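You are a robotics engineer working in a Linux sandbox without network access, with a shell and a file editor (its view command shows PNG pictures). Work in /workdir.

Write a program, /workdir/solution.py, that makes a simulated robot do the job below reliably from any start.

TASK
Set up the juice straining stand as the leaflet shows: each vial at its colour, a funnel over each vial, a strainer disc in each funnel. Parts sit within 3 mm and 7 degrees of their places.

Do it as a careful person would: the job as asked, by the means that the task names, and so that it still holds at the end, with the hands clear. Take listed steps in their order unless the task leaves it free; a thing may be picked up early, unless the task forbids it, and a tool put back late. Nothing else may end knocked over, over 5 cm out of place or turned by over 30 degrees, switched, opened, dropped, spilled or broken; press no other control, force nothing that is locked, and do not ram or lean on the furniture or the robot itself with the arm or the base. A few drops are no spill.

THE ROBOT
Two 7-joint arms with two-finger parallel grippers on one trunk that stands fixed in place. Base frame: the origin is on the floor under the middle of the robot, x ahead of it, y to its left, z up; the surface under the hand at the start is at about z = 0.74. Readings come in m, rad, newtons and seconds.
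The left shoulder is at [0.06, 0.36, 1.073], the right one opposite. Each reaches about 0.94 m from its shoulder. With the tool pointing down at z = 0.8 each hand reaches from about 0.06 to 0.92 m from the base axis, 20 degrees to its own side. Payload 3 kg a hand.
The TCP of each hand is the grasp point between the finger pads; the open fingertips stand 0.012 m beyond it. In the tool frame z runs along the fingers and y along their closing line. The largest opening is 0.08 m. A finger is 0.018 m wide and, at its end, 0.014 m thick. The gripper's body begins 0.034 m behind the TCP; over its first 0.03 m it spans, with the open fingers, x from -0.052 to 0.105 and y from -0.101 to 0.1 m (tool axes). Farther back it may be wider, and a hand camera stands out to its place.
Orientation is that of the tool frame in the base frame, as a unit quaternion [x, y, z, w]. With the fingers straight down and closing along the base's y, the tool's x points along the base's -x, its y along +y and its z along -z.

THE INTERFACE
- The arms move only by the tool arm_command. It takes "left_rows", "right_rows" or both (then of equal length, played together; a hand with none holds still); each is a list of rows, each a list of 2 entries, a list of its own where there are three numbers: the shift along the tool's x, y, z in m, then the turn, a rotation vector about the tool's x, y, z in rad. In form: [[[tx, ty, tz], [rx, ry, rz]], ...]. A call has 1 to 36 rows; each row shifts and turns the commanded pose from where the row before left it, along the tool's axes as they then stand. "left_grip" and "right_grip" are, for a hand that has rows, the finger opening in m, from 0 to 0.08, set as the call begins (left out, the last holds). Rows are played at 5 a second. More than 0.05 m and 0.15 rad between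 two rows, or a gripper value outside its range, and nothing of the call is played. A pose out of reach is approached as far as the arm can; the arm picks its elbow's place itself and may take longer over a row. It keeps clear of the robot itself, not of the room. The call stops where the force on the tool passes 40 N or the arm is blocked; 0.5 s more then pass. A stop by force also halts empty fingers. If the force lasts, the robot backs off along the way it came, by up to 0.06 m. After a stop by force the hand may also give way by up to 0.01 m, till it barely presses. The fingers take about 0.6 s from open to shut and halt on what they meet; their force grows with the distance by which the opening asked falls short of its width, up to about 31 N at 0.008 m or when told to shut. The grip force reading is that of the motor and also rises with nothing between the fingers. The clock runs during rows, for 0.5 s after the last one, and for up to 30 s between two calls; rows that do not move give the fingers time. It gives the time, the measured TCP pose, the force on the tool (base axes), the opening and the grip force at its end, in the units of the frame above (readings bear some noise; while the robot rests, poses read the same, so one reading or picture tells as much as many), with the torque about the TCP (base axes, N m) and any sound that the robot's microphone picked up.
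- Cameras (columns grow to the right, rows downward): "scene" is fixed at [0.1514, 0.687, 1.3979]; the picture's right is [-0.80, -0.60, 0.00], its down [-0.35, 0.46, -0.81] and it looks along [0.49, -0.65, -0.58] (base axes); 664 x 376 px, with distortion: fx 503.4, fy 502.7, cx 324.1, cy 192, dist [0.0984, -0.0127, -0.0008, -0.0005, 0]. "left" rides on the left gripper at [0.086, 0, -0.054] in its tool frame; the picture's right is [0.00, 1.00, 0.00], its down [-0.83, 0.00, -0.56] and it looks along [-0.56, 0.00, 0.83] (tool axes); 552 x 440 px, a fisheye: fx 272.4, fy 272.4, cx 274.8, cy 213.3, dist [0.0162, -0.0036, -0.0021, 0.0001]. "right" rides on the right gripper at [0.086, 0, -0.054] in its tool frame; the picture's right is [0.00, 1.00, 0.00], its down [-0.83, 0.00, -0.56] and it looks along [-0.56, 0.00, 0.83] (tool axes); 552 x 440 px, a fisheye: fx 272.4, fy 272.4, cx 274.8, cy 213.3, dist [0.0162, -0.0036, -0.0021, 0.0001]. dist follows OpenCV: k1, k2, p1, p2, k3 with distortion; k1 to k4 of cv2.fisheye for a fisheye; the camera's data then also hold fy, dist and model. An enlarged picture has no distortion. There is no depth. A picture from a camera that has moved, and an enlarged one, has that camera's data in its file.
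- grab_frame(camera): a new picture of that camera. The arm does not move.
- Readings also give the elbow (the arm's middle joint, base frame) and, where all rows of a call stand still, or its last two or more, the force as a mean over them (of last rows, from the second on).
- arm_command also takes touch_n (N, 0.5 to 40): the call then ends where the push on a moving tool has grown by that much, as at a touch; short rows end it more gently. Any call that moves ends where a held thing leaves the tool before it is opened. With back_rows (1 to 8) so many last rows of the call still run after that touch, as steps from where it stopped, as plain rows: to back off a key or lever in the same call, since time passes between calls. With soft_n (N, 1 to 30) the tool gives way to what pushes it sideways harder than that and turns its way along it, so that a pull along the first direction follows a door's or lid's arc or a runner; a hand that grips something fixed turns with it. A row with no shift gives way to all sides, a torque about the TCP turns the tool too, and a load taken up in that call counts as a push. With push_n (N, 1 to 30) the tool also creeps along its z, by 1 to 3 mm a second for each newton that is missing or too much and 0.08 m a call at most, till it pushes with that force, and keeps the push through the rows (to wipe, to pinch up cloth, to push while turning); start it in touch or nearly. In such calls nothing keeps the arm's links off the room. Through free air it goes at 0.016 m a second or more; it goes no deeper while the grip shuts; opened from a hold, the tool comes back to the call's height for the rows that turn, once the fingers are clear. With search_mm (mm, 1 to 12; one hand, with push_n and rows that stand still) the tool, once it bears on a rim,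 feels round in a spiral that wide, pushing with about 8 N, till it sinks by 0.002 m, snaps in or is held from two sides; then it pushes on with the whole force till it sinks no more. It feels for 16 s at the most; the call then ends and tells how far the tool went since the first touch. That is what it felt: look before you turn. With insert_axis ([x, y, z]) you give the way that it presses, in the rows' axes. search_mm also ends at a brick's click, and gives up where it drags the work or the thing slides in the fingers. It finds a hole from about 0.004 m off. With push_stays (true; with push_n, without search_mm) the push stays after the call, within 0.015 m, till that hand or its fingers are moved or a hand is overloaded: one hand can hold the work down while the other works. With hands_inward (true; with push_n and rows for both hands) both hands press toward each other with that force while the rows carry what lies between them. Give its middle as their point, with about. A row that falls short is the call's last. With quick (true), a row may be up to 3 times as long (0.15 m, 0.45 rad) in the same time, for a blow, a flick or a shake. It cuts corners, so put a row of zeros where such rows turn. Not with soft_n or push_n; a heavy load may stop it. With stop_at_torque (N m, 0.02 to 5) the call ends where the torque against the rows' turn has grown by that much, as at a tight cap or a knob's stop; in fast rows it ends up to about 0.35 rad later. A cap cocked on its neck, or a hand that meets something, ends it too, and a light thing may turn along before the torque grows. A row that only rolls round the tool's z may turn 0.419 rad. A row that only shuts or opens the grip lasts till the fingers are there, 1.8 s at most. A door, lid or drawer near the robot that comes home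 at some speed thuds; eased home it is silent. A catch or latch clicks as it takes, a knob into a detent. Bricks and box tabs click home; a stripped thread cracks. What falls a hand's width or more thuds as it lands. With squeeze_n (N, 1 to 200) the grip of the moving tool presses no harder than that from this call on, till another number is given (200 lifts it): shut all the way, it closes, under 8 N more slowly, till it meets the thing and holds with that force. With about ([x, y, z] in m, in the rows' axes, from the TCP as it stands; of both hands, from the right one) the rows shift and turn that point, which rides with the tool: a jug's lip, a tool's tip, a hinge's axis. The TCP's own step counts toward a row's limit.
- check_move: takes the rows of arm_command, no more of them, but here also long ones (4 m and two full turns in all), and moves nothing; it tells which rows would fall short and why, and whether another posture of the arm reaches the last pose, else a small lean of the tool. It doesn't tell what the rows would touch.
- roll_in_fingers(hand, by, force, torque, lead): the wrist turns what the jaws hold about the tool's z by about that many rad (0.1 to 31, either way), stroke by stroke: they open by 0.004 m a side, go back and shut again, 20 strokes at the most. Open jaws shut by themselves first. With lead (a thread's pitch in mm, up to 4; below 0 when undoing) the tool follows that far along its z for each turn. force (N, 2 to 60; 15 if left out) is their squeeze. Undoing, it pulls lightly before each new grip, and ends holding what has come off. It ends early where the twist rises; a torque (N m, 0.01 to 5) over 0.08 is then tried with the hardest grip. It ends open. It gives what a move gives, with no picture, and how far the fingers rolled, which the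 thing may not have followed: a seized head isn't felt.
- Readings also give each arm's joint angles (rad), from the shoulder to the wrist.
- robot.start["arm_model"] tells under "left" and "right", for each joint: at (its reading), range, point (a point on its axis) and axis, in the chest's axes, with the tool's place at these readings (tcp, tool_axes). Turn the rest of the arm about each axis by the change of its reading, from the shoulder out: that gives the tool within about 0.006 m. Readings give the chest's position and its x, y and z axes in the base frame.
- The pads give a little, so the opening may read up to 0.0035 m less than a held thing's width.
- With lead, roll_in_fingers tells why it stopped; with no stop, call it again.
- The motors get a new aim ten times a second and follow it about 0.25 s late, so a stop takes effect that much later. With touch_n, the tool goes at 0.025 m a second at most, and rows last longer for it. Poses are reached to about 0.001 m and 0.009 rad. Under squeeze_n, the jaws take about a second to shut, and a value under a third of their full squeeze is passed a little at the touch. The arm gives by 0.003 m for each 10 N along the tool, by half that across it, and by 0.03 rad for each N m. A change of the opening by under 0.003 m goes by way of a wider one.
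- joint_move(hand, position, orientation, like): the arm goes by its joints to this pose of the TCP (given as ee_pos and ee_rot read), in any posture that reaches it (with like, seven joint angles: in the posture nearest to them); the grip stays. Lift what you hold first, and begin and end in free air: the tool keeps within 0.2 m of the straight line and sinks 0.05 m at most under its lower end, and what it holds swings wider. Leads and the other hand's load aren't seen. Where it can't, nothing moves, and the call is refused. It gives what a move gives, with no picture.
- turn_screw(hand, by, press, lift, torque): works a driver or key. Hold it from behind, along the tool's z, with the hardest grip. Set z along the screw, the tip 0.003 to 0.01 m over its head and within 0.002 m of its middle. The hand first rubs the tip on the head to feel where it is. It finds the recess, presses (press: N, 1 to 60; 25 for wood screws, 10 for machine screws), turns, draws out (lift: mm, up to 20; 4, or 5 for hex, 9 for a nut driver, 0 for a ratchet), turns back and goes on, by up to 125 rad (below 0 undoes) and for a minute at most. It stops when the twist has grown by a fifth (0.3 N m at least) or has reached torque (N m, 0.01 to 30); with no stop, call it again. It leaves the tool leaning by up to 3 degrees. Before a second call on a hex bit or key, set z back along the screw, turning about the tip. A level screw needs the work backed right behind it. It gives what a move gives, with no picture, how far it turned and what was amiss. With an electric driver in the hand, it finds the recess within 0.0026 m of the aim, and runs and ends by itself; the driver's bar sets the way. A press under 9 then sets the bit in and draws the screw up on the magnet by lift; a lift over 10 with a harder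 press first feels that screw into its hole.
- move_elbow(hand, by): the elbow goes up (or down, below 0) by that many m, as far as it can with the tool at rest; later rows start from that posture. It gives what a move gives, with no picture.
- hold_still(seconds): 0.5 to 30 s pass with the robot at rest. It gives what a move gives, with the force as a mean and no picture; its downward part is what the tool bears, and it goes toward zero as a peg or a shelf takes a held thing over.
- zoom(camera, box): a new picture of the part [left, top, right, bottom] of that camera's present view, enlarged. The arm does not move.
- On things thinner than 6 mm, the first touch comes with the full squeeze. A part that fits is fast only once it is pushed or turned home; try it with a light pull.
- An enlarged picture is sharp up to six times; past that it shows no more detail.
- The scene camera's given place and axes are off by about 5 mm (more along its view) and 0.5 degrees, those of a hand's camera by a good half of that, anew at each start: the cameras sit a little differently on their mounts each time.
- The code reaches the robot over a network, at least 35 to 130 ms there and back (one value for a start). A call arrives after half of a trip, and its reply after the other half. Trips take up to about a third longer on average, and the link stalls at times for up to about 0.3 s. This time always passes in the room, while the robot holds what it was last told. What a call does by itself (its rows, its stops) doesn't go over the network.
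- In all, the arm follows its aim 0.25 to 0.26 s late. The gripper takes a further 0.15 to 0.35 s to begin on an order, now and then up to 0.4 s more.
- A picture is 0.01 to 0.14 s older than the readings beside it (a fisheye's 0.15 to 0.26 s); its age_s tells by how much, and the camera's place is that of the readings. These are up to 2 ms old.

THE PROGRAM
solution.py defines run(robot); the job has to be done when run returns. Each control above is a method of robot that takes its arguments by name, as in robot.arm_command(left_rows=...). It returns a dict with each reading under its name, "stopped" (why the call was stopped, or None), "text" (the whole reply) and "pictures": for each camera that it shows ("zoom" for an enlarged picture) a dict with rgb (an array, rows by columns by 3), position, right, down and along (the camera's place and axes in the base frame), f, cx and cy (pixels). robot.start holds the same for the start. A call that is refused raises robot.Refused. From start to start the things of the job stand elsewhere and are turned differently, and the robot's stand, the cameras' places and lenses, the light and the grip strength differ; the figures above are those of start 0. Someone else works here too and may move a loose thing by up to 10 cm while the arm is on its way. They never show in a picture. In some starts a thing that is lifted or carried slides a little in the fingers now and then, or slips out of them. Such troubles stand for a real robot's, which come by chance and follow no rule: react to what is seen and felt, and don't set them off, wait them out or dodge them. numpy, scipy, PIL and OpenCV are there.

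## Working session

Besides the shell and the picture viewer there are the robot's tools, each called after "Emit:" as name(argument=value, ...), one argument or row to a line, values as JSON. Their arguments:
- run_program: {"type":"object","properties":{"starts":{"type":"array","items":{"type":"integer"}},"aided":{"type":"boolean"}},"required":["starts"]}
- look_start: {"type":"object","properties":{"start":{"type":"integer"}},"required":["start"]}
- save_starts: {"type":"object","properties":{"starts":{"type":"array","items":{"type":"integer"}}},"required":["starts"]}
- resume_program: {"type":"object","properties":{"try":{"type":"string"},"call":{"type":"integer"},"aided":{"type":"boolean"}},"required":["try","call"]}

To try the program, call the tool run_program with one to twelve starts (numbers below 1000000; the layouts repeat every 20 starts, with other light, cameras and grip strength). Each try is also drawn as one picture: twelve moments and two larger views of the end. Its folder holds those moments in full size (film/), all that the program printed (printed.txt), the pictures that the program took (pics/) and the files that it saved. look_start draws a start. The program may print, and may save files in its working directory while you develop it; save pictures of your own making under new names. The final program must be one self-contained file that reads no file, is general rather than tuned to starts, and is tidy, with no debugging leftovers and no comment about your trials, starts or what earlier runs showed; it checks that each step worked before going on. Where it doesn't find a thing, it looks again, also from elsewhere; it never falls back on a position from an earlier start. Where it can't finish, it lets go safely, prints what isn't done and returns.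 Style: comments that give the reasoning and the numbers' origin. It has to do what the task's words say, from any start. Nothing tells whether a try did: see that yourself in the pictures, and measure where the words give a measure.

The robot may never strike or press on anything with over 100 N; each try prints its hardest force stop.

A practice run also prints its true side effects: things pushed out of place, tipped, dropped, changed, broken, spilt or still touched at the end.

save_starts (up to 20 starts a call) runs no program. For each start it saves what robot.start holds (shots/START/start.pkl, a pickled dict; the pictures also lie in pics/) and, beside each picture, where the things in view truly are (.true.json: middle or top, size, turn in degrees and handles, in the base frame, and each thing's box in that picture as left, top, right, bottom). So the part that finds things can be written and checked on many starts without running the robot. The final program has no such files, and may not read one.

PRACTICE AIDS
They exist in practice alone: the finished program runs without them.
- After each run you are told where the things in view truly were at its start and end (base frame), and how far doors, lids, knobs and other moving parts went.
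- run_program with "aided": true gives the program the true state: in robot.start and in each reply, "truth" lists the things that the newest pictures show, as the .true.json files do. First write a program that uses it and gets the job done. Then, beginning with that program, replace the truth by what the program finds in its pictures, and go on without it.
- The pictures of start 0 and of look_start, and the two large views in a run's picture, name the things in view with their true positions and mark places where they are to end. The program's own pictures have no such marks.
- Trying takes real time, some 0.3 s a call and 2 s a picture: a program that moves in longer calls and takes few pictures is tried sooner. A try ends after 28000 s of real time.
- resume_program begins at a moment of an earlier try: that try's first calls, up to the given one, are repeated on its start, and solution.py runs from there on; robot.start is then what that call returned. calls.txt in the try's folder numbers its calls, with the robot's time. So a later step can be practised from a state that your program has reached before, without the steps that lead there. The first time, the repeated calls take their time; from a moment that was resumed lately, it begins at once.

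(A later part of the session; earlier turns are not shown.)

Emit:
run_program(
  starts=[141,145,150,157,149,142],
  aided=true,
)

```text
start 141: the program ran to its end; ended at 820 s after 489 calls; force stops 0; side effects: none; picture: runs/019_start141/film.png
truly, at the start (base frame, m): pillar middle [0.359, 0.229, 0.786], turned -104.0 degrees; pillar middle [0.264, 0.326, 0.786], turned -76.0 degrees; bridge bar middle [0.268, -0.012, 0.746], turned -95.0 degrees; red vial middle [0.412, 0.353, 0.771], turned 89.0 degrees; filter funnel middle [0.41, -0.264, 0.778], turned -90.0 degrees; strainer disc middle [0.351, -0.231, 0.762], turned -120.0 degrees; yellow vial middle [0.47, 0.25, 0.771], turned -77.0 degrees; filter funnel middle [0.41, -0.32, 0.778], turned -90.0 degrees; strainer disc middle [0.305, -0.309, 0.762], turned -77.0 degrees; green vial middle [0.465, 0.41, 0.771], turned 145.0 degrees; filter funnel middle [0.392, -0.427, 0.768], turned 117.0 degrees; strainer disc middle [0.327, -0.394, 0.762], turned -97.0 degrees; blue vial middle [0.424, 0.282, 0.771], turned 93.0 degrees; filter funnel middle [0.597, -0.335, 0.768], turned 9.0 degrees; strainer disc middle [0.245, -0.308, 0.762], turned -75.0 degrees; purple vial middle [0.553, 0.269, 0.771], turned 105.0 degrees
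truly, at the end (base frame, m): pillar middle [0.409, 0.158, 0.794], turned -103.0 degrees; pillar middle [0.409, -0.158, 0.794], turned -16.0 degrees; bridge bar middle [0.409, 0.0, 0.83], turned -90.0 degrees; red vial middle [0.408, 0.112, 0.779], turned 89.0 degrees; filter funnel middle [0.409, 0.055, 0.836], turned -88.0 degrees; strainer disc middle [0.41, 0.113, 0.862], turned -60.0 degrees; yellow vial middle [0.408, 0.057, 0.779], turned -77.0 degrees; filter funnel middle [0.409, -0.001, 0.836], turned -90.0 degrees; strainer disc middle [0.409, 0.056, 0.862], turned -77.0 degrees; green vial middle [0.408, 0.0, 0.779], turned 145.0 degrees; filter funnel middle [0.409, -0.113, 0.836], turned 117.0 degrees; strainer disc middle [0.408, -0.001, 0.862], turned -96.0 degrees; blue vial middle [0.409, -0.056, 0.779], turned 92.0 degrees; filter funnel middle [0.408, -0.057, 0.836], turned 8.0 degrees; strainer disc middle [0.409, -0.057, 0.862], turned -120.0 degrees; purple vial middle [0.409, -0.113, 0.779], turned 104.0 degrees
728 inspect 94 98 b(-0.2 -0.1) f(-0.5 0.4) f(-0.6 -0.9) f(-0.0 -0.5) f(-0.9 -0.5) f(0.1 -0.3) d(-1.7 0.4) d(-0.7 0.1) d(-0.8 -0.8) d(-1.9 -0.2) d(-0.1 0.4)
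777 inspect 102 106 b(-0.3 0.0) f(0.6 0.6) f(-0.6 -0.8) f(-0.1 -0.4) f(-1.0 -0.2) f(-0.1 -0.1) d(0.7 1.1) d(-0.7 0.2) d(-0.9 -0.7) d(-0.4 -0.5) d(-0.4 0.6)
819 The stand is set up.
819 end real 720

start 145: the program ran to its end; ended at 837 s after 526 calls; force stops 0; side effects: none; picture: runs/019_start145/film.png
truly, at the start (base frame, m): pillar middle [0.46, 0.305, 0.786], turned -96.0 degrees; pillar middle [0.39, 0.342, 0.786], turned -96.0 degrees; bridge bar middle [0.422, 0.084, 0.746], turned 77.0 degrees; red vial middle [0.67, 0.412, 0.771], turned 157.0 degrees; filter funnel middle [0.56, -0.214, 0.778], turned -90.0 degrees; strainer disc middle [0.456, -0.134, 0.762], turned -56.0 degrees; yellow vial middle [0.639, 0.25, 0.771], turned 61.0 degrees; filter funnel middle [0.56, -0.27, 0.778], turned -90.0 degrees; strainer disc middle [0.481, -0.228, 0.762], turned 138.0 degrees; green vial middle [0.499, 0.359, 0.771], turned 73.0 degrees; filter funnel middle [0.613, -0.384, 0.768], turned 42.0 degrees; strainer disc middle [0.501, -0.301, 0.762], turned -67.0 degrees; blue vial middle [0.575, 0.279, 0.771], turned -59.0 degrees; filter funnel middle [0.709, -0.16, 0.768], turned -78.0 degrees; strainer disc middle [0.399, -0.202, 0.762], turned 136.0 degrees; purple vial middle [0.706, 0.245, 0.771], turned 35.0 degrees
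truly, at the end (base frame, m): pillar middle [0.559, -0.108, 0.794], turned -96.0 degrees; pillar middle [0.559, 0.208, 0.794], turned -98.0 degrees; bridge bar middle [0.559, 0.049, 0.83], turned 90.0 degrees; red vial middle [0.558, 0.161, 0.779], turned 157.0 degrees; filter funnel middle [0.559, 0.05, 0.836], turned -89.0 degrees; strainer disc middle [0.559, 0.162, 0.862], turned -56.0 degrees; yellow vial middle [0.559, 0.106, 0.779], turned 62.0 degrees; filter funnel middle [0.559, 0.161, 0.836], turned -86.0 degrees; strainer disc middle [0.558, 0.106, 0.862], turned 168.0 degrees; green vial middle [0.559, 0.049, 0.779], turned 72.0 degrees; filter funnel middle [0.559, -0.063, 0.836], turned 43.0 degrees; strainer disc middle [0.558, -0.006, 0.862], turned -65.0 degrees; blue vial middle [0.558, -0.006, 0.779], turned -59.0 degrees; filter funnel middle [0.559, 0.106, 0.836], turned -75.0 degrees; strainer disc middle [0.559, 0.05, 0.862], turned 136.0 degrees; purple vial middle [0.559, -0.062, 0.779], turned 49.0 degrees
347 Taking stock: the right hand did not arrive: stopped in row 7 (right hand): the held thing left the tool; the commanded pose is now the measured one.
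723 inspect 98 102 b(-0.5 -0.5) f(0.3 -1.0) f(-1.6 0.2) f(-1.2 0.2) f(-1.3 -0.1) f(-1.0 -0.2) d(-0.0 0.0) d(-2.6 0.6) d(-1.6 1.2) d(-1.7 0.5) d(-2.1 -0.1)
799 inspect 110 114 b(-0.5 -0.5) f(0.3 -1.0) f(-0.6 0.0) f(-0.4 0.4) f(-1.3 0.0) f(-0.6 -0.3) d(-0.0 0.0) d(-0.9 0.6) d(-0.5 0.8) d(-0.8 0.1) d(0.0 -0.4)
837 The stand is set up.
837 end real 705

start 150: the program ran to its end; ended at 1262 s after 762 calls; force stops 0; side effects: none; picture: runs/019_start150/film.png
truly, at the start (base frame, m): pillar middle [0.612, 0.395, 0.786], turned -116.0 degrees; pillar middle [0.656, 0.35, 0.786], turned -76.0 degrees; bridge bar middle [0.54, 0.113, 0.746], turned -90.0 degrees; red vial middle [0.521, 0.468, 0.771], turned -151.0 degrees; filter funnel middle [0.66, -0.164, 0.778], turned -90.0 degrees; strainer disc middle [0.579, -0.142, 0.762], turned 160.0 degrees; yellow vial middle [0.736, 0.315, 0.771], turned 105.0 degrees; filter funnel middle [0.66, -0.22, 0.778], turned -90.0 degrees; strainer disc middle [0.555, -0.236, 0.762], turned -60.0 degrees; green vial middle [0.576, 0.455, 0.771], turned 43.0 degrees; filter funnel middle [0.66, -0.276, 0.778], turned -90.0 degrees; strainer disc middle [0.663, -0.402, 0.762], turned -140.0 degrees; blue vial middle [0.586, 0.322, 0.771], turned -157.0 degrees; filter funnel middle [0.851, -0.094, 0.768], turned 133.0 degrees; strainer disc middle [0.492, -0.236, 0.762], turned 22.0 degrees; purple vial middle [0.66, 0.466, 0.771], turned -135.0 degrees
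truly, at the end (base frame, m): pillar middle [0.659, -0.058, 0.794], turned -116.0 degrees; pillar middle [0.659, 0.258, 0.794], turned -76.0 degrees; bridge bar middle [0.659, 0.1, 0.83], turned -90.0 degrees; red vial middle [0.66, 0.213, 0.779], turned -152.0 degrees; filter funnel middle [0.659, 0.212, 0.836], turned -63.0 degrees; strainer disc middle [0.66, 0.212, 0.862], turned 15.0 degrees; yellow vial middle [0.658, 0.157, 0.779], turned 106.0 degrees; filter funnel middle [0.66, 0.099, 0.836], turned -86.0 degrees; strainer disc middle [0.659, 0.1, 0.862], turned -60.0 degrees; green vial middle [0.658, 0.1, 0.779], turned 43.0 degrees; filter funnel middle [0.66, 0.156, 0.836], turned -92.0 degrees; strainer disc middle [0.66, -0.013, 0.862], turned -140.0 degrees; blue vial middle [0.66, 0.043, 0.779], turned -157.0 degrees; filter funnel middle [0.659, -0.013, 0.836], turned 164.0 degrees; strainer disc middle [0.659, 0.044, 0.862], turned 63.0 degrees; purple vial middle [0.659, -0.012, 0.779], turned -134.0 degrees
85 aside bar [0.541 0.113 0.752] lean 0 hd 112 -> bar [0.522 0.248 0.752] lean 0 hd 26 True
590 Taking stock: a disc is not where it was.
826 inspect 101 105 b(-0.2 -0.9) f(-0.5 -0.4) f(-0.3 -0.6) f(-0.0 -0.8) f(-1.1 -0.7) f(-0.8 -1.4) d(0.4 0.1) d(-1.3 -0.3) d(-0.3 0.7) d(-1.8 0.1) d(-0.6 -0.6)
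838 Taking stock: the right hand did not arrive: None.
902 inspect 111 115 b(-0.9 0.9) f(-1.1 1.2) f(-1.0 0.9) f(-0.6 0.8) f(-1.1 0.7) f(-1.5 0.3) d(-0.3 1.7) d(-1.9 1.4) d(-0.7 2.3) d(-1.0 0.9)
957 inspect 119 123 b(-1.0 0.9) f(-1.0 1.4) f(-0.9 1.1) f(-0.7 0.9) f(-0.3 1.5) f(-1.8 0.4) d(-0.1 1.9) d(-1.8 1.4) d(-0.8 2.3) d(1.0 1.5) d(-1.3 1.1)
1024 Taking stock: the left hand did not arrive: None.
1082 inspect 135 139 b(0.1 -1.0) f(0.4 -1.7) f(0.5 -1.8) f(0.8 -1.8) f(0.9 -0.8) f(0.1 -1.6) d(0.7 -2.9) d(1.3 -1.8) d(1.7 -2.1) d(0.6 -1.0)
1136 inspect 143 147 b(0.1 -0.1) f(0.4 -0.8) f(0.6 -0.9) f(0.8 -0.9) f(0.3 1.1) f(0.0 -0.7) d(0.9 -2.1) d(1.3 -1.0) d(1.9 -1.3) d(-0.1 1.9) d(0.6 -0.1)
1226 inspect 155 159 b(0.0 0.1) f(-0.3 1.1) f(0.3 1.0) f(0.3 -0.3) f(-0.4 0.9) f(-0.0 -0.5) d(0.4 0.3) d(-0.8 1.1) d(-0.1 0.9) d(-0.2 0.9) d(0.5 0.0)
1262 The stand is set up.
1262 end real 1055

start 157: the program ran to its end; ended at 931 s after 563 calls; force stops 0; side effects: none; picture: runs/019_start157/film.png
truly, at the start (base frame, m): pillar middle [0.441, 0.277, 0.786], turned -116.0 degrees; pillar middle [0.489, 0.233, 0.786], turned -89.0 degrees; bridge bar middle [0.458, 0.031, 0.746], turned -92.0 degrees; red vial middle [0.526, 0.348, 0.771], turned -86.0 degrees; filter funnel middle [0.56, -0.214, 0.778], turned -90.0 degrees; strainer disc middle [0.426, -0.217, 0.762], turned -106.0 degrees; yellow vial middle [0.677, 0.211, 0.771], turned 59.0 degrees; filter funnel middle [0.56, -0.27, 0.778], turned -90.0 degrees; strainer disc middle [0.496, -0.254, 0.762], turned -117.0 degrees; green vial middle [0.452, 0.366, 0.771], turned 153.0 degrees; filter funnel middle [0.56, -0.326, 0.778], turned -90.0 degrees; strainer disc middle [0.474, -0.341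, 0.762], turned -101.0 degrees; blue vial middle [0.585, 0.342, 0.771], turned -74.0 degrees; filter funnel middle [0.673, -0.14, 0.768], turned -123.0 degrees; strainer disc middle [0.37, -0.07, 0.762], turned 48.0 degrees; purple vial middle [0.669, 0.276, 0.771], turned 104.0 degrees
truly, at the end (base frame, m): pillar middle [0.559, 0.208, 0.794], turned -116.0 degrees; pillar middle [0.559, -0.108, 0.794], turned -90.0 degrees; bridge bar middle [0.559, 0.049, 0.83], turned -90.0 degrees; red vial middle [0.559, 0.163, 0.779], turned -86.0 degrees; filter funnel middle [0.559, 0.106, 0.836], turned -90.0 degrees; strainer disc middle [0.56, 0.106, 0.862], turned -106.0 degrees; yellow vial middle [0.559, 0.107, 0.779], turned 59.0 degrees; filter funnel middle [0.559, 0.05, 0.836], turned -89.0 degrees; strainer disc middle [0.559, 0.05, 0.862], turned -102.0 degrees; green vial middle [0.559, 0.05, 0.779], turned 153.0 degrees; filter funnel middle [0.558, 0.162, 0.836], turned -93.0 degrees; strainer disc middle [0.559, -0.061, 0.862], turned -71.0 degrees; blue vial middle [0.559, -0.005, 0.779], turned -74.0 degrees; filter funnel middle [0.559, -0.006, 0.836], turned -125.0 degrees; strainer disc middle [0.558, 0.163, 0.862], turned 48.0 degrees; purple vial middle [0.559, -0.061, 0.779], turned 103.0 degrees
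75 identify vial [0.67  0.276 0.772] lean 0 hd -118 -> vial [0.67  0.277 0.772] lean 1 hd 74 0.59 [12, 13, 14] 2s
104 aside bar [0.459 0.031 0.752] lean 0 hd -96 -> bar [0.432 0.08  0.752] lean 0 hd -59 True
533 Taking stock: a funnel is not where it was.
578 identify funnel [ 0.762 -0.356  0.758] lean 58 hd 147 -> funnel [ 0.762 -0.356  0.758] lean 57 hd 147 0.77 [76, 77, 78] 1s
827 inspect 107 111 b(-0.1 -0.8) f(-1.1 0.1) f(-1.1 0.1) f(-0.9 0.1) f(0.0 0.1) f(-1.0 0.1) d(-1.0 0.8) d(-1.3 0.9) d(-1.9 1.1) d(0.5 0.5) d(-1.9 0.7)
889 inspect 117 121 b(-0.0 -0.6) f(-1.1 0.1) f(-0.3 -0.5) f(-0.5 0.2) f(0.1 0.3) f(-0.9 0.3) d(-1.0 0.9) d(0.8 0.2) d(0.2 0.3) d(0.5 0.7) d(0.2 1.0)
930 The stand is set up.
930 end real 773

start 149: the program ran to its end; ended at 981 s after 569 calls; force stops 0; side effects: none; picture: runs/019_start149/film.png
truly, at the start (base frame, m): pillar middle [0.484, 0.305, 0.786], turned -102.0 degrees; pillar middle [0.526, 0.409, 0.786], turned -121.0 degrees; bridge bar middle [0.473, 0.071, 0.746], turned -84.0 degrees; red vial middle [0.626, 0.286, 0.771], turned -97.0 degrees; filter funnel middle [0.61, -0.214, 0.778], turned -90.0 degrees; strainer disc middle [0.518, -0.181, 0.762], turned -89.0 degrees; yellow vial middle [0.728, 0.183, 0.771], turned 115.0 degrees; filter funnel middle [0.61, -0.27, 0.778], turned -90.0 degrees; strainer disc middle [0.549, -0.257, 0.762], turned -99.0 degrees; green vial middle [0.456, 0.415, 0.771], turned -40.0 degrees; filter funnel middle [0.621, -0.42, 0.768], turned -105.0 degrees; strainer disc middle [0.51, -0.404, 0.762], turned 146.0 degrees; blue vial middle [0.561, 0.293, 0.771], turned 14.0 degrees; filter funnel middle [0.67, -0.242, 0.778], turned -90.0 degrees;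 strainer disc middle [0.464, -0.189, 0.762], turned 81.0 degrees; purple vial middle [0.691, 0.449, 0.771], turned -174.0 degrees
truly, at the end (base frame, m): pillar middle [0.609, -0.108, 0.794], turned -102.0 degrees; pillar middle [0.609, 0.207, 0.794], turned -121.0 degrees; bridge bar middle [0.609, 0.05, 0.83], turned -90.0 degrees; red vial middle [0.608, 0.161, 0.779], turned -97.0 degrees; filter funnel middle [0.609, 0.106, 0.836], turned -89.0 degrees; strainer disc middle [0.609, 0.106, 0.862], turned -119.0 degrees; yellow vial middle [0.608, 0.105, 0.779], turned 115.0 degrees; filter funnel middle [0.609, -0.007, 0.836], turned -106.0 degrees; strainer disc middle [0.609, 0.05, 0.862], turned -100.0 degrees; green vial middle [0.608, 0.049, 0.779], turned -40.0 degrees; filter funnel middle [0.609, -0.063, 0.836], turned -117.0 degrees; strainer disc middle [0.609, -0.063, 0.862], turned 145.0 degrees; blue vial middle [0.608, -0.006, 0.779], turned 14.0 degrees; filter funnel middle [0.61, 0.049, 0.836], turned -104.0 degrees; strainer disc middle [0.609, 0.162, 0.862], turned -131.0 degrees; purple vial middle [0.608, -0.063, 0.779], turned -174.0 degrees
73 identify funnel [ 0.713 -0.357  0.758] lean 59 hd -58 -> funnel [ 0.713 -0.357  0.758] lean 60 hd -60 0.75 [12, 13, 14] 2s
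795 inspect 97 101 b(-0.4 0.3) f(-0.6 0.2) f(0.1 -0.0) f(0.7 -0.4) f(0.8 1.3) f(1.0 -0.3) d(-1.3 0.7) d(0.7 1.1) d(1.3 0.5) d(1.7 1.8) d(1.5 0.5)
877 inspect 107 111 b(-0.4 0.1) f(0.2 -0.6) f(0.2 -0.0) f(0.7 -0.4) f(-0.1 -0.4) f(-0.0 -0.5) d(1.1 -1.4) d(1.0 1.3) d(1.5 0.5) d(-0.3 0.6) d(-0.8 -1.1)
942 inspect 117 121 b(-0.4 0.2) f(-0.3 -0.0) f(0.1 0.2) f(0.7 -0.3) f(-0.2 -0.3) f(-0.1 -0.4) d(-0.6 0.7) d(-0.3 0.2) d(0.2 0.4) d(-0.4 0.8) d(-0.9 -1.0)
980 The stand is set up.
980 end real 804

start 142: the program ran to its end; ended at 905 s after 547 calls; force stops 0; side effects: none; picture: runs/019_start142/film.png
truly, at the start (base frame, m): pillar middle [0.449, 0.362, 0.786], turned -105.0 degrees; pillar middle [0.434, 0.413, 0.786], turned -96.0 degrees; bridge bar middle [0.437, 0.133, 0.746], turned -87.0 degrees; red vial middle [0.547, 0.448, 0.771], turned -78.0 degrees; filter funnel middle [0.56, -0.164, 0.778], turned -90.0 degrees; strainer disc middle [0.455, -0.106, 0.762], turned -96.0 degrees; yellow vial middle [0.708, 0.304, 0.771], turned 132.0 degrees; filter funnel middle [0.56, -0.22, 0.778], turned -90.0 degrees; strainer disc middle [0.505, -0.119, 0.762], turned -90.0 degrees; green vial middle [0.535, 0.508, 0.771], turned -84.0 degrees; filter funnel middle [0.55, -0.349, 0.758], turned -101.0 degrees; strainer disc middle [0.511, -0.413, 0.762], turned 110.0 degrees; blue vial middle [0.559, 0.323, 0.771], turned 37.0 degrees; filter funnel middle [0.705, -0.231, 0.768], turned 70.0 degrees; strainer disc middle [0.392, -0.116, 0.762], turned 31.0 degrees; purple vial middle [0.73, 0.44, 0.771], turned -95.0 degrees
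truly, at the end (base frame, m): pillar middle [0.559, -0.059, 0.794], turned -105.0 degrees; pillar middle [0.559, 0.257, 0.794], turned -96.0 degrees; bridge bar middle [0.559, 0.099, 0.83], turned -90.0 degrees; red vial middle [0.559, 0.213, 0.779], turned -78.0 degrees; filter funnel middle [0.56, 0.155, 0.836], turned -90.0 degrees; strainer disc middle [0.56, 0.212, 0.862], turned -95.0 degrees; yellow vial middle [0.558, 0.156, 0.779], turned 131.0 degrees; filter funnel middle [0.559, 0.099, 0.836], turned -85.0 degrees; strainer disc middle [0.559, 0.044, 0.862], turned -75.0 degrees; green vial middle [0.558, 0.101, 0.779], turned -85.0 degrees; filter funnel middle [0.559, 0.211, 0.836], turned -18.0 degrees; strainer disc middle [0.559, -0.013, 0.862], turned 20.0 degrees; blue vial middle [0.558, 0.044, 0.779], turned 37.0 degrees; filter funnel middle [0.559, 0.044, 0.836], turned 69.0 degrees; strainer disc middle [0.56, 0.156, 0.862], turned 30.0 degrees; purple vial middle [0.558, -0.011, 0.779], turned -96.0 degrees
71 identify funnel [ 0.551 -0.349  0.757] lean 57 hd -95 -> funnel [ 0.552 -0.349  0.757] lean 60 hd -96 0.68 [12, 13, 14] 2s
756 inspect 97 101 b(-0.1 -1.6) f(-0.6 -1.2) f(-0.5 -1.2) f(-0.8 -0.9) f(0.2 -0.1) f(-0.5 -0.1) d(-1.8 -1.1) d(-2.1 -1.3) d(-1.8 -0.9) d(0.3 1.5) d(-1.8 1.2)
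868 inspect 111 115 b(-0.2 -1.1) f(-0.2 -0.1) f(0.2 -0.1) f(-0.2 -0.0) f(0.2 0.1) f(-0.5 -0.3) d(0.6 0.8) d(0.9 0.7) d(0.4 0.4) d(-0.5 0.5) d(-0.5 -0.7)
905 The stand is set up.
905 end real 774
```

```bash
cd /workdir; sort -k2 -n /tmp/mem.txt | tail -2; sort -k3 -n /tmp/mem.txt | tail -1; awk '$1>820' runs/019_start150/dbg.txt | cut -c1-230 | head -90; grep TRUTH runs/019_start150/dbg.txt | head -2
```

```text
12:29:38 1450 249184
12:31:38 1455 254360
12:39:08 1142 266528
 826.3 inspect 101 105 b(-0.2 -0.9) f(-0.5 -0.4) f(-0.3 -0.6) f(-0.0 -0.8) f(-1.1 -0.7) f(-0.8 -1.4) d(0.4 0.1) d(-1.3 -0.3) d(-0.3 0.7) d(-1.8 0.1) d(-0.6 -0.6)
 826.3 plan disc [0.659 0.043 0.862] lean 0 hd -56 right gap 8 -135/0>-135/0 to [0.659 0.043 0.84 ] draw (0.0 0.0 0.0) 1s
 834.4   feel 6 (0.0 2.8 1.3) 5mr F [-0.1, 0.3, 0.4] w 0.0248 
 837.8 Taking stock: the right hand did not arrive: None.
 851.2   held view 106 sc 0.71 slip (0.3 0.3 -1.2) [-0.8 -1.3 -0.1] w 0.0119
 853.0   feel 4 (-0.8 -1.0 0.1) 2mr F [0.2, -0.6, 0.4] w 0.0119 
 858.8   feel 3 (-0.1 0.0 10.5) 6mr F [-0.2, 0.1, -0.2] w 0.0119 the force on the tool changed by as much as 
 862.1 placed disc (0.5 0.1 -0.0) view 107
 881.4 refit leaflet [0.864 0.254 0.743] lean 59 hd 161 (0.8 4.8 -0.0) sc 0.72 sh 0.35 True [108, 109, 110] 
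 881.4 refit funnel [0.66  0.1   0.836] lean 0 hd -69 (-0.6 2.2 -0.0) sc 0.81 sh 1.00 True [109, 110] placed
 881.4 refit funnel [ 0.659 -0.012  0.836] lean 0 hd -63 (-0.8 2.2 -0.0) sc 0.84 sh 0.99 True [109, 110] placed
 881.4 found; lack [] base [0.6604 0.0988 0.761 ] rack True leaflet True real 774
 902.5 inspect 111 115 b(-0.9 0.9) f(-1.1 1.2) f(-1.0 0.9) f(-0.6 0.8) f(-1.1 0.7) f(-1.5 0.3) d(-0.3 1.7) d(-1.9 1.4) d(-0.7 2.3) d(-1.0 0.9)
 904.7 plan disc [0.52  0.04  0.763] lean 0 hd -4 right gap 12 -135/-0>-135/0 to [0.659 0.044 0.84 ] draw (0.0 0.0 0.0) 1s
 912.7   feel 6 (-1.2 -1.2 0.1) 8mr F [0.5, 0.2, -0.1] w 0.0248 
 917.6   held view 116 sc 0.76 slip (0.1 0.3 0.6) [ 0.2 -2.1 -0. ] w 0.0117
 919.7   feel 4 (1.8 2.0 -1.1) 3mr F [-0.8, -0.8, 0.2] w 0.0117 
 927.9   feel 3 (-0.7 -1.1 3.9) 5mr F [0.0, 0.1, 0.2] w 0.0117 the force on the tool changed by as much as 
 931.5   centre sc 0.59 sh 0.23 part-seat (-0.3 -1.3 0.0) in base (-0.6 -56.6 78.5) moved (1.2 -0.1 0.5) base [0.6603 0.0996 0.761 ]
 934.4 refit disc [0.662 0.045 0.862] lean 0 hd -72 (1.5 1.5 -0.0) sc 0.65 sh 0.32 True [118] placed
 934.4 placed disc (1.2 0.3 -0.0) view 118
 957.0 inspect 119 123 b(-1.0 0.9) f(-1.0 1.4) f(-0.9 1.1) f(-0.7 0.9) f(-0.3 1.5) f(-1.8 0.4) d(-0.1 1.9) d(-1.8 1.4) d(-0.8 2.3) d(1.0 1.5) d(-1.3 1.1)
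 967.4 plan disc [0.661 0.213 0.862] lean 0 hd -57 left gap 8 0/0>-0/0 to [0.66  0.213 0.84 ] draw (0.0 0.0 0.0) 4s
 975.7   feel 6 (1.4 -1.3 0.5) 7mr F [0.5, -0.1, 0.4] w 0.025 
 984.7 plan disc [0.659 0.157 0.862] lean 0 hd -88 left gap 8 60/-0>60/-0 to [0.66  0.157 0.84 ] draw (0.0 0.0 0.0) 1s
 991.0   feel 6 (-2.0 0.1 -0.7) 0mr F [-0.5, -0.5, 0.0] w 0.0247 
 999.1 plan disc [0.66  0.102 0.862] lean 0 hd -90 left gap 8 45/-0>45/-0 to [0.66 0.1  0.84] draw (0.0 0.0 0.0) 1s
1005.7   feel 6 (-0.3 -0.6 -0.8) 7mr F [0.4, 0.6, -0.4] w 0.0253 
1013.8 plan disc [0.661 0.045 0.862] lean 0 hd -84 left gap 9 45/-0>45/-0 to [0.66  0.045 0.84 ] draw (0.0 0.0 0.0) 1s
1020.4   feel 6 (-0.3 0.8 -1.3) 4mr F [0.1, -0.4, -0.2] w 0.025 
1024.5 Taking stock: the left hand did not arrive: None.
1030.1   held view 130 sc 0.81 slip (-0.1 0.1 -0.0) [0.1 0.3 0. ] w 0.012
1030.1 refit base [0.661 0.102 0.761] lean 0 hd 141 (0.0 2.0 -0.0) sc 0.63 sh 0.44 True [130] 
1031.8   feel 4 (1.3 -1.3 1.3) 4mr F [0.0, 0.5, -0.8] w 0.012 
1037.5   feel 3 (-0.4 -0.2 10.1) 5mr F [0.8, 0.1, -0.1] w 0.012 the force on the tool changed by as much as 
1040.4 placed disc (0.6 0.5 0.0) view 131
1062.3 refit leaflet [0.865 0.257 0.743] lean 59 hd 162 (1.0 2.5 0.0) sc 0.76 sh 0.33 True [132, 133, 134] 
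1062.3 refit funnel [0.66  0.21  0.836] lean 0 hd -63 (0.8 -2.9 -0.0) sc 0.68 sh 0.73 True [132, 133] placed
1062.3 refit funnel [0.66  0.154 0.836] lean 0 hd -96 (0.8 -2.8 0.0) sc 0.89 sh 0.86 True [133] placed
1062.3 refit funnel [0.661 0.098 0.836] lean 0 hd -99 (1.0 -2.5 0.0) sc 0.83 sh 0.98 True [133, 134] placed
1062.3 refit funnel [0.661 0.043 0.836] lean 0 hd -89 (0.9 -2.5 0.0) sc 0.78 sh 1.00 True [132, 133, 134] placed
1062.3 refit funnel [ 0.66  -0.014  0.836] lean 0 hd -85 (1.5 -2.3 0.0) sc 0.85 sh 1.00 True [133, 134] placed
1062.3 found; lack [] base [0.6601 0.1001 0.761 ] rack True leaflet True real 912
1081.9 refit funnel [0.661 0.21  0.836] lean 0 hd -65 (1.2 -2.7 0.0) sc 0.77 sh 1.00 True [135, 136, 137, 138] placed
1081.9 refit funnel [0.661 0.154 0.836] lean 0 hd -99 (1.1 -2.8 0.0) sc 0.82 sh 1.00 True [135, 136, 137, 138] placed
1081.9 refit funnel [0.661 0.098 0.836] lean 0 hd -104 (1.2 -2.6 0.0) sc 0.82 sh 0.92 True [135, 136, 137, 138] placed
1081.9 refit funnel [0.661 0.043 0.836] lean 0 hd -99 (1.1 -2.4 0.0) sc 0.87 sh 1.00 True [135, 136, 137, 138] placed
1081.9 refit funnel [ 0.66  -0.014  0.836] lean 0 hd -93 (1.8 -2.0 0.0) sc 0.77 sh 1.00 True [135, 136, 137, 138] placed
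1081.9 refit bar [0.66  0.099 0.836] lean 0 hd -35 (1.1 -1.9 0.0) sc 0.68 sh 0.37 True [135, 136, 137, 138] placed
1081.9 inspect 135 139 b(0.1 -1.0) f(0.4 -1.7) f(0.5 -1.8) f(0.8 -1.8) f(0.9 -0.8) f(0.1 -1.6) d(0.7 -2.9) d(1.3 -1.8) d(1.7 -2.1) d(0.6 -1.0)
1081.9 plan disc [0.521 0.04  0.763] lean 0 hd 166 left gap 12 -90/-0>-90/0 to [0.661 0.043 0.84 ] draw (0.0 0.0 0.0) 1s
1091.3   feel 6 (-1.9 2.6 1.8) 9mr F [0.1, -1.0, -1.3] w 0.0252 
1096.1   held view 140 sc 0.63 slip (1.0 -0.1 0.1) [ 0.1 -1.9  0. ] w 0.0116
1098.1   feel 4 (0.2 -1.3 -1.2) 4mr F [-0.9, 0.5, -0.6] w 0.0116 
1103.3   feel 3 (0.2 1.9 27.5) 4mr F [0.2, 0.1, 1.0] w 0.0116 the force on the tool changed by as much as 
1104.9   feel 6 (0.3 0.3 26.5) 4mr F [-0.9, -0.8, 1.6] w 0.0116 the force on the tool changed by as much as 
1110.2   spiral stopped in row 5 (left hand): it sank and bears again, or is held from two sides; the commanded pose is now the measured one
1110.2 refit disc [0.661 0.043 0.862] lean 0 hd -98 (0.6 -2.0 0.0) sc 0.42 sh 0.18 True [141] placed
1113.9   centre sc 0.42 sh 0.18 part-seat (0.6 -2.0 0.0) in base (1.4 -57.3 78.5) moved (-2.1 2.1 1.2) base [0.6601 0.0999 0.761 ]
1116.8 refit disc [0.66  0.046 0.862] lean 0 hd -101 (-0.6 2.9 -0.0) sc 0.65 sh 0.31 True [142] placed
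1116.8 placed disc (0.0 1.0 -0.0) view 142
1135.6 inspect 143 147 b(0.1 -0.1) f(0.4 -0.8) f(0.6 -0.9) f(0.8 -0.9) f(0.3 1.1) f(0.0 -0.7) d(0.9 -2.1) d(1.3 -1.0) d(1.9 -1.3) d(-0.1 1.9) d(0.6 -0.1)
1135.6 plan disc [0.661 0.21  0.862] lean 0 hd -59 left gap 8 -90/0>-90/0 to [0.66  0.211 0.84 ] draw (0.0 0.0 0.0) 1s
1142.9   feel 6 (-2.2 -0.3 2.3) 8mr F [0.4, -0.2, 1.0] w 0.0248 
1157.6 plan disc [0.661 0.155 0.862] lean 0 hd -110 left gap 9 60/-0>60/-0 to [0.661 0.155 0.84 ] draw (0.0 0.0 0.0) 2s
1163.8   feel 6 (1.4 -1.3 2.8) 3mr F [0.3, -0.2, 0.2] w 0.0248 
1171.6 refit funnel [0.66  0.157 0.836] lean 0 hd -113 (-0.1 2.0 0.0) sc 0.78 sh 0.93 True [150] placed
1171.6 plan disc [0.662 0.099 0.862] lean 0 hd -114 left gap 9 45/-0>45/-0 to [0.661 0.099 0.84 ] draw (0.0 0.0 0.0) 1s
1178.3   feel 6 (-0.7 1.7 -0.1) 5mr F [-0.8, -1.2, 0.5] w 0.0248 
1186.1 plan disc [0.66  0.046 0.862] lean 0 hd -115 left gap 9 45/-0>45/-0 to [0.66  0.045 0.84 ] draw (0.0 0.0 0.0) 1s
1192.7   feel 6 (-0.8 -1.4 -0.2) 3mr F [0.1, 0.3, 0.1] w 0.0248 
1225.5 inspect 155 159 b(0.0 0.1) f(-0.3 1.1) f(0.3 1.0) f(0.3 -0.3) f(-0.4 0.9) f(-0.0 -0.5) d(0.4 0.3) d(-0.8 1.1) d(-0.1 0.9) d(-0.2 0.9) d(0.5 0.0)
1230.9 extra 0.09 180 [(159, '180/4', array([0.141, 0.089, 0.28 ]))]
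1234.5 extra -0.09 180 [(160, '180/4', array([ 0.14 , -0.092,  0.28 ]))]
1238.8 extra 0.1 -90 [(161, '-90/4', array([0.002, 0.242, 0.284]))]
1244.4 extra -0.1 90 [(162, '140/15', array([-0.001, -0.241,  0.277]))]
1252.1 extra -0.08 over [(163, '0/4', array([-0.009, -0.078,  0.281]))]
1255.5 extra 0.08 over [(164, '-0/4', array([-0.01 ,  0.082,  0.278]))]
1262.1 TRUTH {'name': 'pillar', 'centre': [0.659, 0.258, 0.794], 'size': [0.022, 0.022, 0.093], 'yaw': -76.0, 'tilt': 0, 'foot_top_z': [0.748, 0.841]}
1262.1 TRUTH {'name': 'bridge bar', 'centre': [0.659, 0.1, 0.83], 'size': [0.348, 0.044, 0.012], 'yaw': -90.0, 'tilt': 0, 'foot_top_z': [0.824, 0.836]}
1262.1 TRUTH {'name': 'filter funnel', 'centre': [0.659, 0.212, 0.836], 'size': [0.043, 0.042, 0.056], 'yaw': -63.0, 'tilt': 0, 'foot_top_z': [0.808, 0.864]}
1262.1 TRUTH {'name': 'strainer disc', 'centre': [0.66, 0.212, 0.862], 'size': [0.034, 0.033, 0.045], 'yaw': 15.0, 'tilt': 0, 'foot_top_z': [0.84, 0.885]}
1262.1 TRUTH {'name': 'filter funnel', 'centre': [0.66, 0.099, 0.836], 'size': [0.043, 0.042, 0.056], 'yaw': -86.0, 'tilt': 0, 'foot_top_z': [0.808, 0.864]}
1262.1 TRUTH {'name': 'strainer disc', 'centre': [0.659, 0.1, 0.862], 'size': [0.034, 0.033, 0.045], 'yaw': -60.0, 'tilt': 0, 'foot_top_z': [0.84, 0.885]}
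1262.1 TRUTH {'name': 'filter funnel', 'centre': [0.66, 0.156, 0.836], 'size': [0.043, 0.042, 0.056], 'yaw': -92.0, 'tilt': 0, 'foot_top_z': [0.808, 0.864]}
1262.1 TRUTH {'name': 'strainer disc', 'centre': [0.66, -0.013, 0.862], 'size': [0.034, 0.033, 0.045], 'yaw': -140.0, 'tilt': 0, 'foot_top_z': [0.84, 0.885]}
1262.1 TRUTH {'name': 'filter funnel', 'centre': [0.659, -0.013, 0.836], 'size': [0.043, 0.042, 0.056], 'yaw': 164.0, 'tilt': 0, 'foot_top_z': [0.808, 0.864]}
1262.1 TRUTH {'name': 'strainer disc', 'centre': [0.659, 0.044, 0.862], 'size': [0.034, 0.033, 0.045], 'yaw': 63.0, 'tilt': 0, 'foot_top_z': [0.84, 0.885]}
1262.1 TRUTH {'name': 'filter funnel', 'centre': [0.659, 0.044, 0.836], 'size': [0.043, 0.042, 0.056], 'yaw': -169.0, 'tilt': 0, 'foot_top_z': [0.808, 0.864]}
1262.1 TRUTH {'name': 'strainer disc', 'centre': [0.659, 0.156, 0.862], 'size': [0.034, 0.033, 0.045], 'yaw': 26.0, 'tilt': 0, 'foot_top_z': [0.84, 0.885]}
1262.1 TRUTH {'name': 'pillar', 'centre': [0.659, 0.258, 0.794], 'size': [0.022, 0.022, 0.093], 'yaw': -76.0, 'tilt': 0, 'foot_top_z': [0.748, 0.841]}
1262.1 TRUTH {'name': 'bridge bar', 'centre': [0.659, 0.1, 0.83], 'size': [0.348, 0.044, 0.012], 'yaw': -90.0, 'tilt': 0, 'foot_top_z': [0.824, 0.836]}
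```

```bash
cd /workdir; grep -n "" runs/019_start150/calls.txt | sed -n '1,2p' | cut -c1-200; awk '{print}' runs/019_start150/calls.txt | grep -E " 8(2[5-9]|3[0-9]|4[0-2])\.[0-9]" | cut -c1-260
```

```text
1:1 2.9 s arm_command
2:2 5.9 s arm_command
478 825.2 s arm_command
479 826.3 s arm_command
480 826.4 s grab_frame
481 827.8 s check_move
482 830.9 s arm_command
483 831.0 s grab_frame
484 832.3 s arm_command
485 834.4 s arm_command
486 835.6 s arm_command
487 837.8 s arm_command
488 839.4 s hold_still
```

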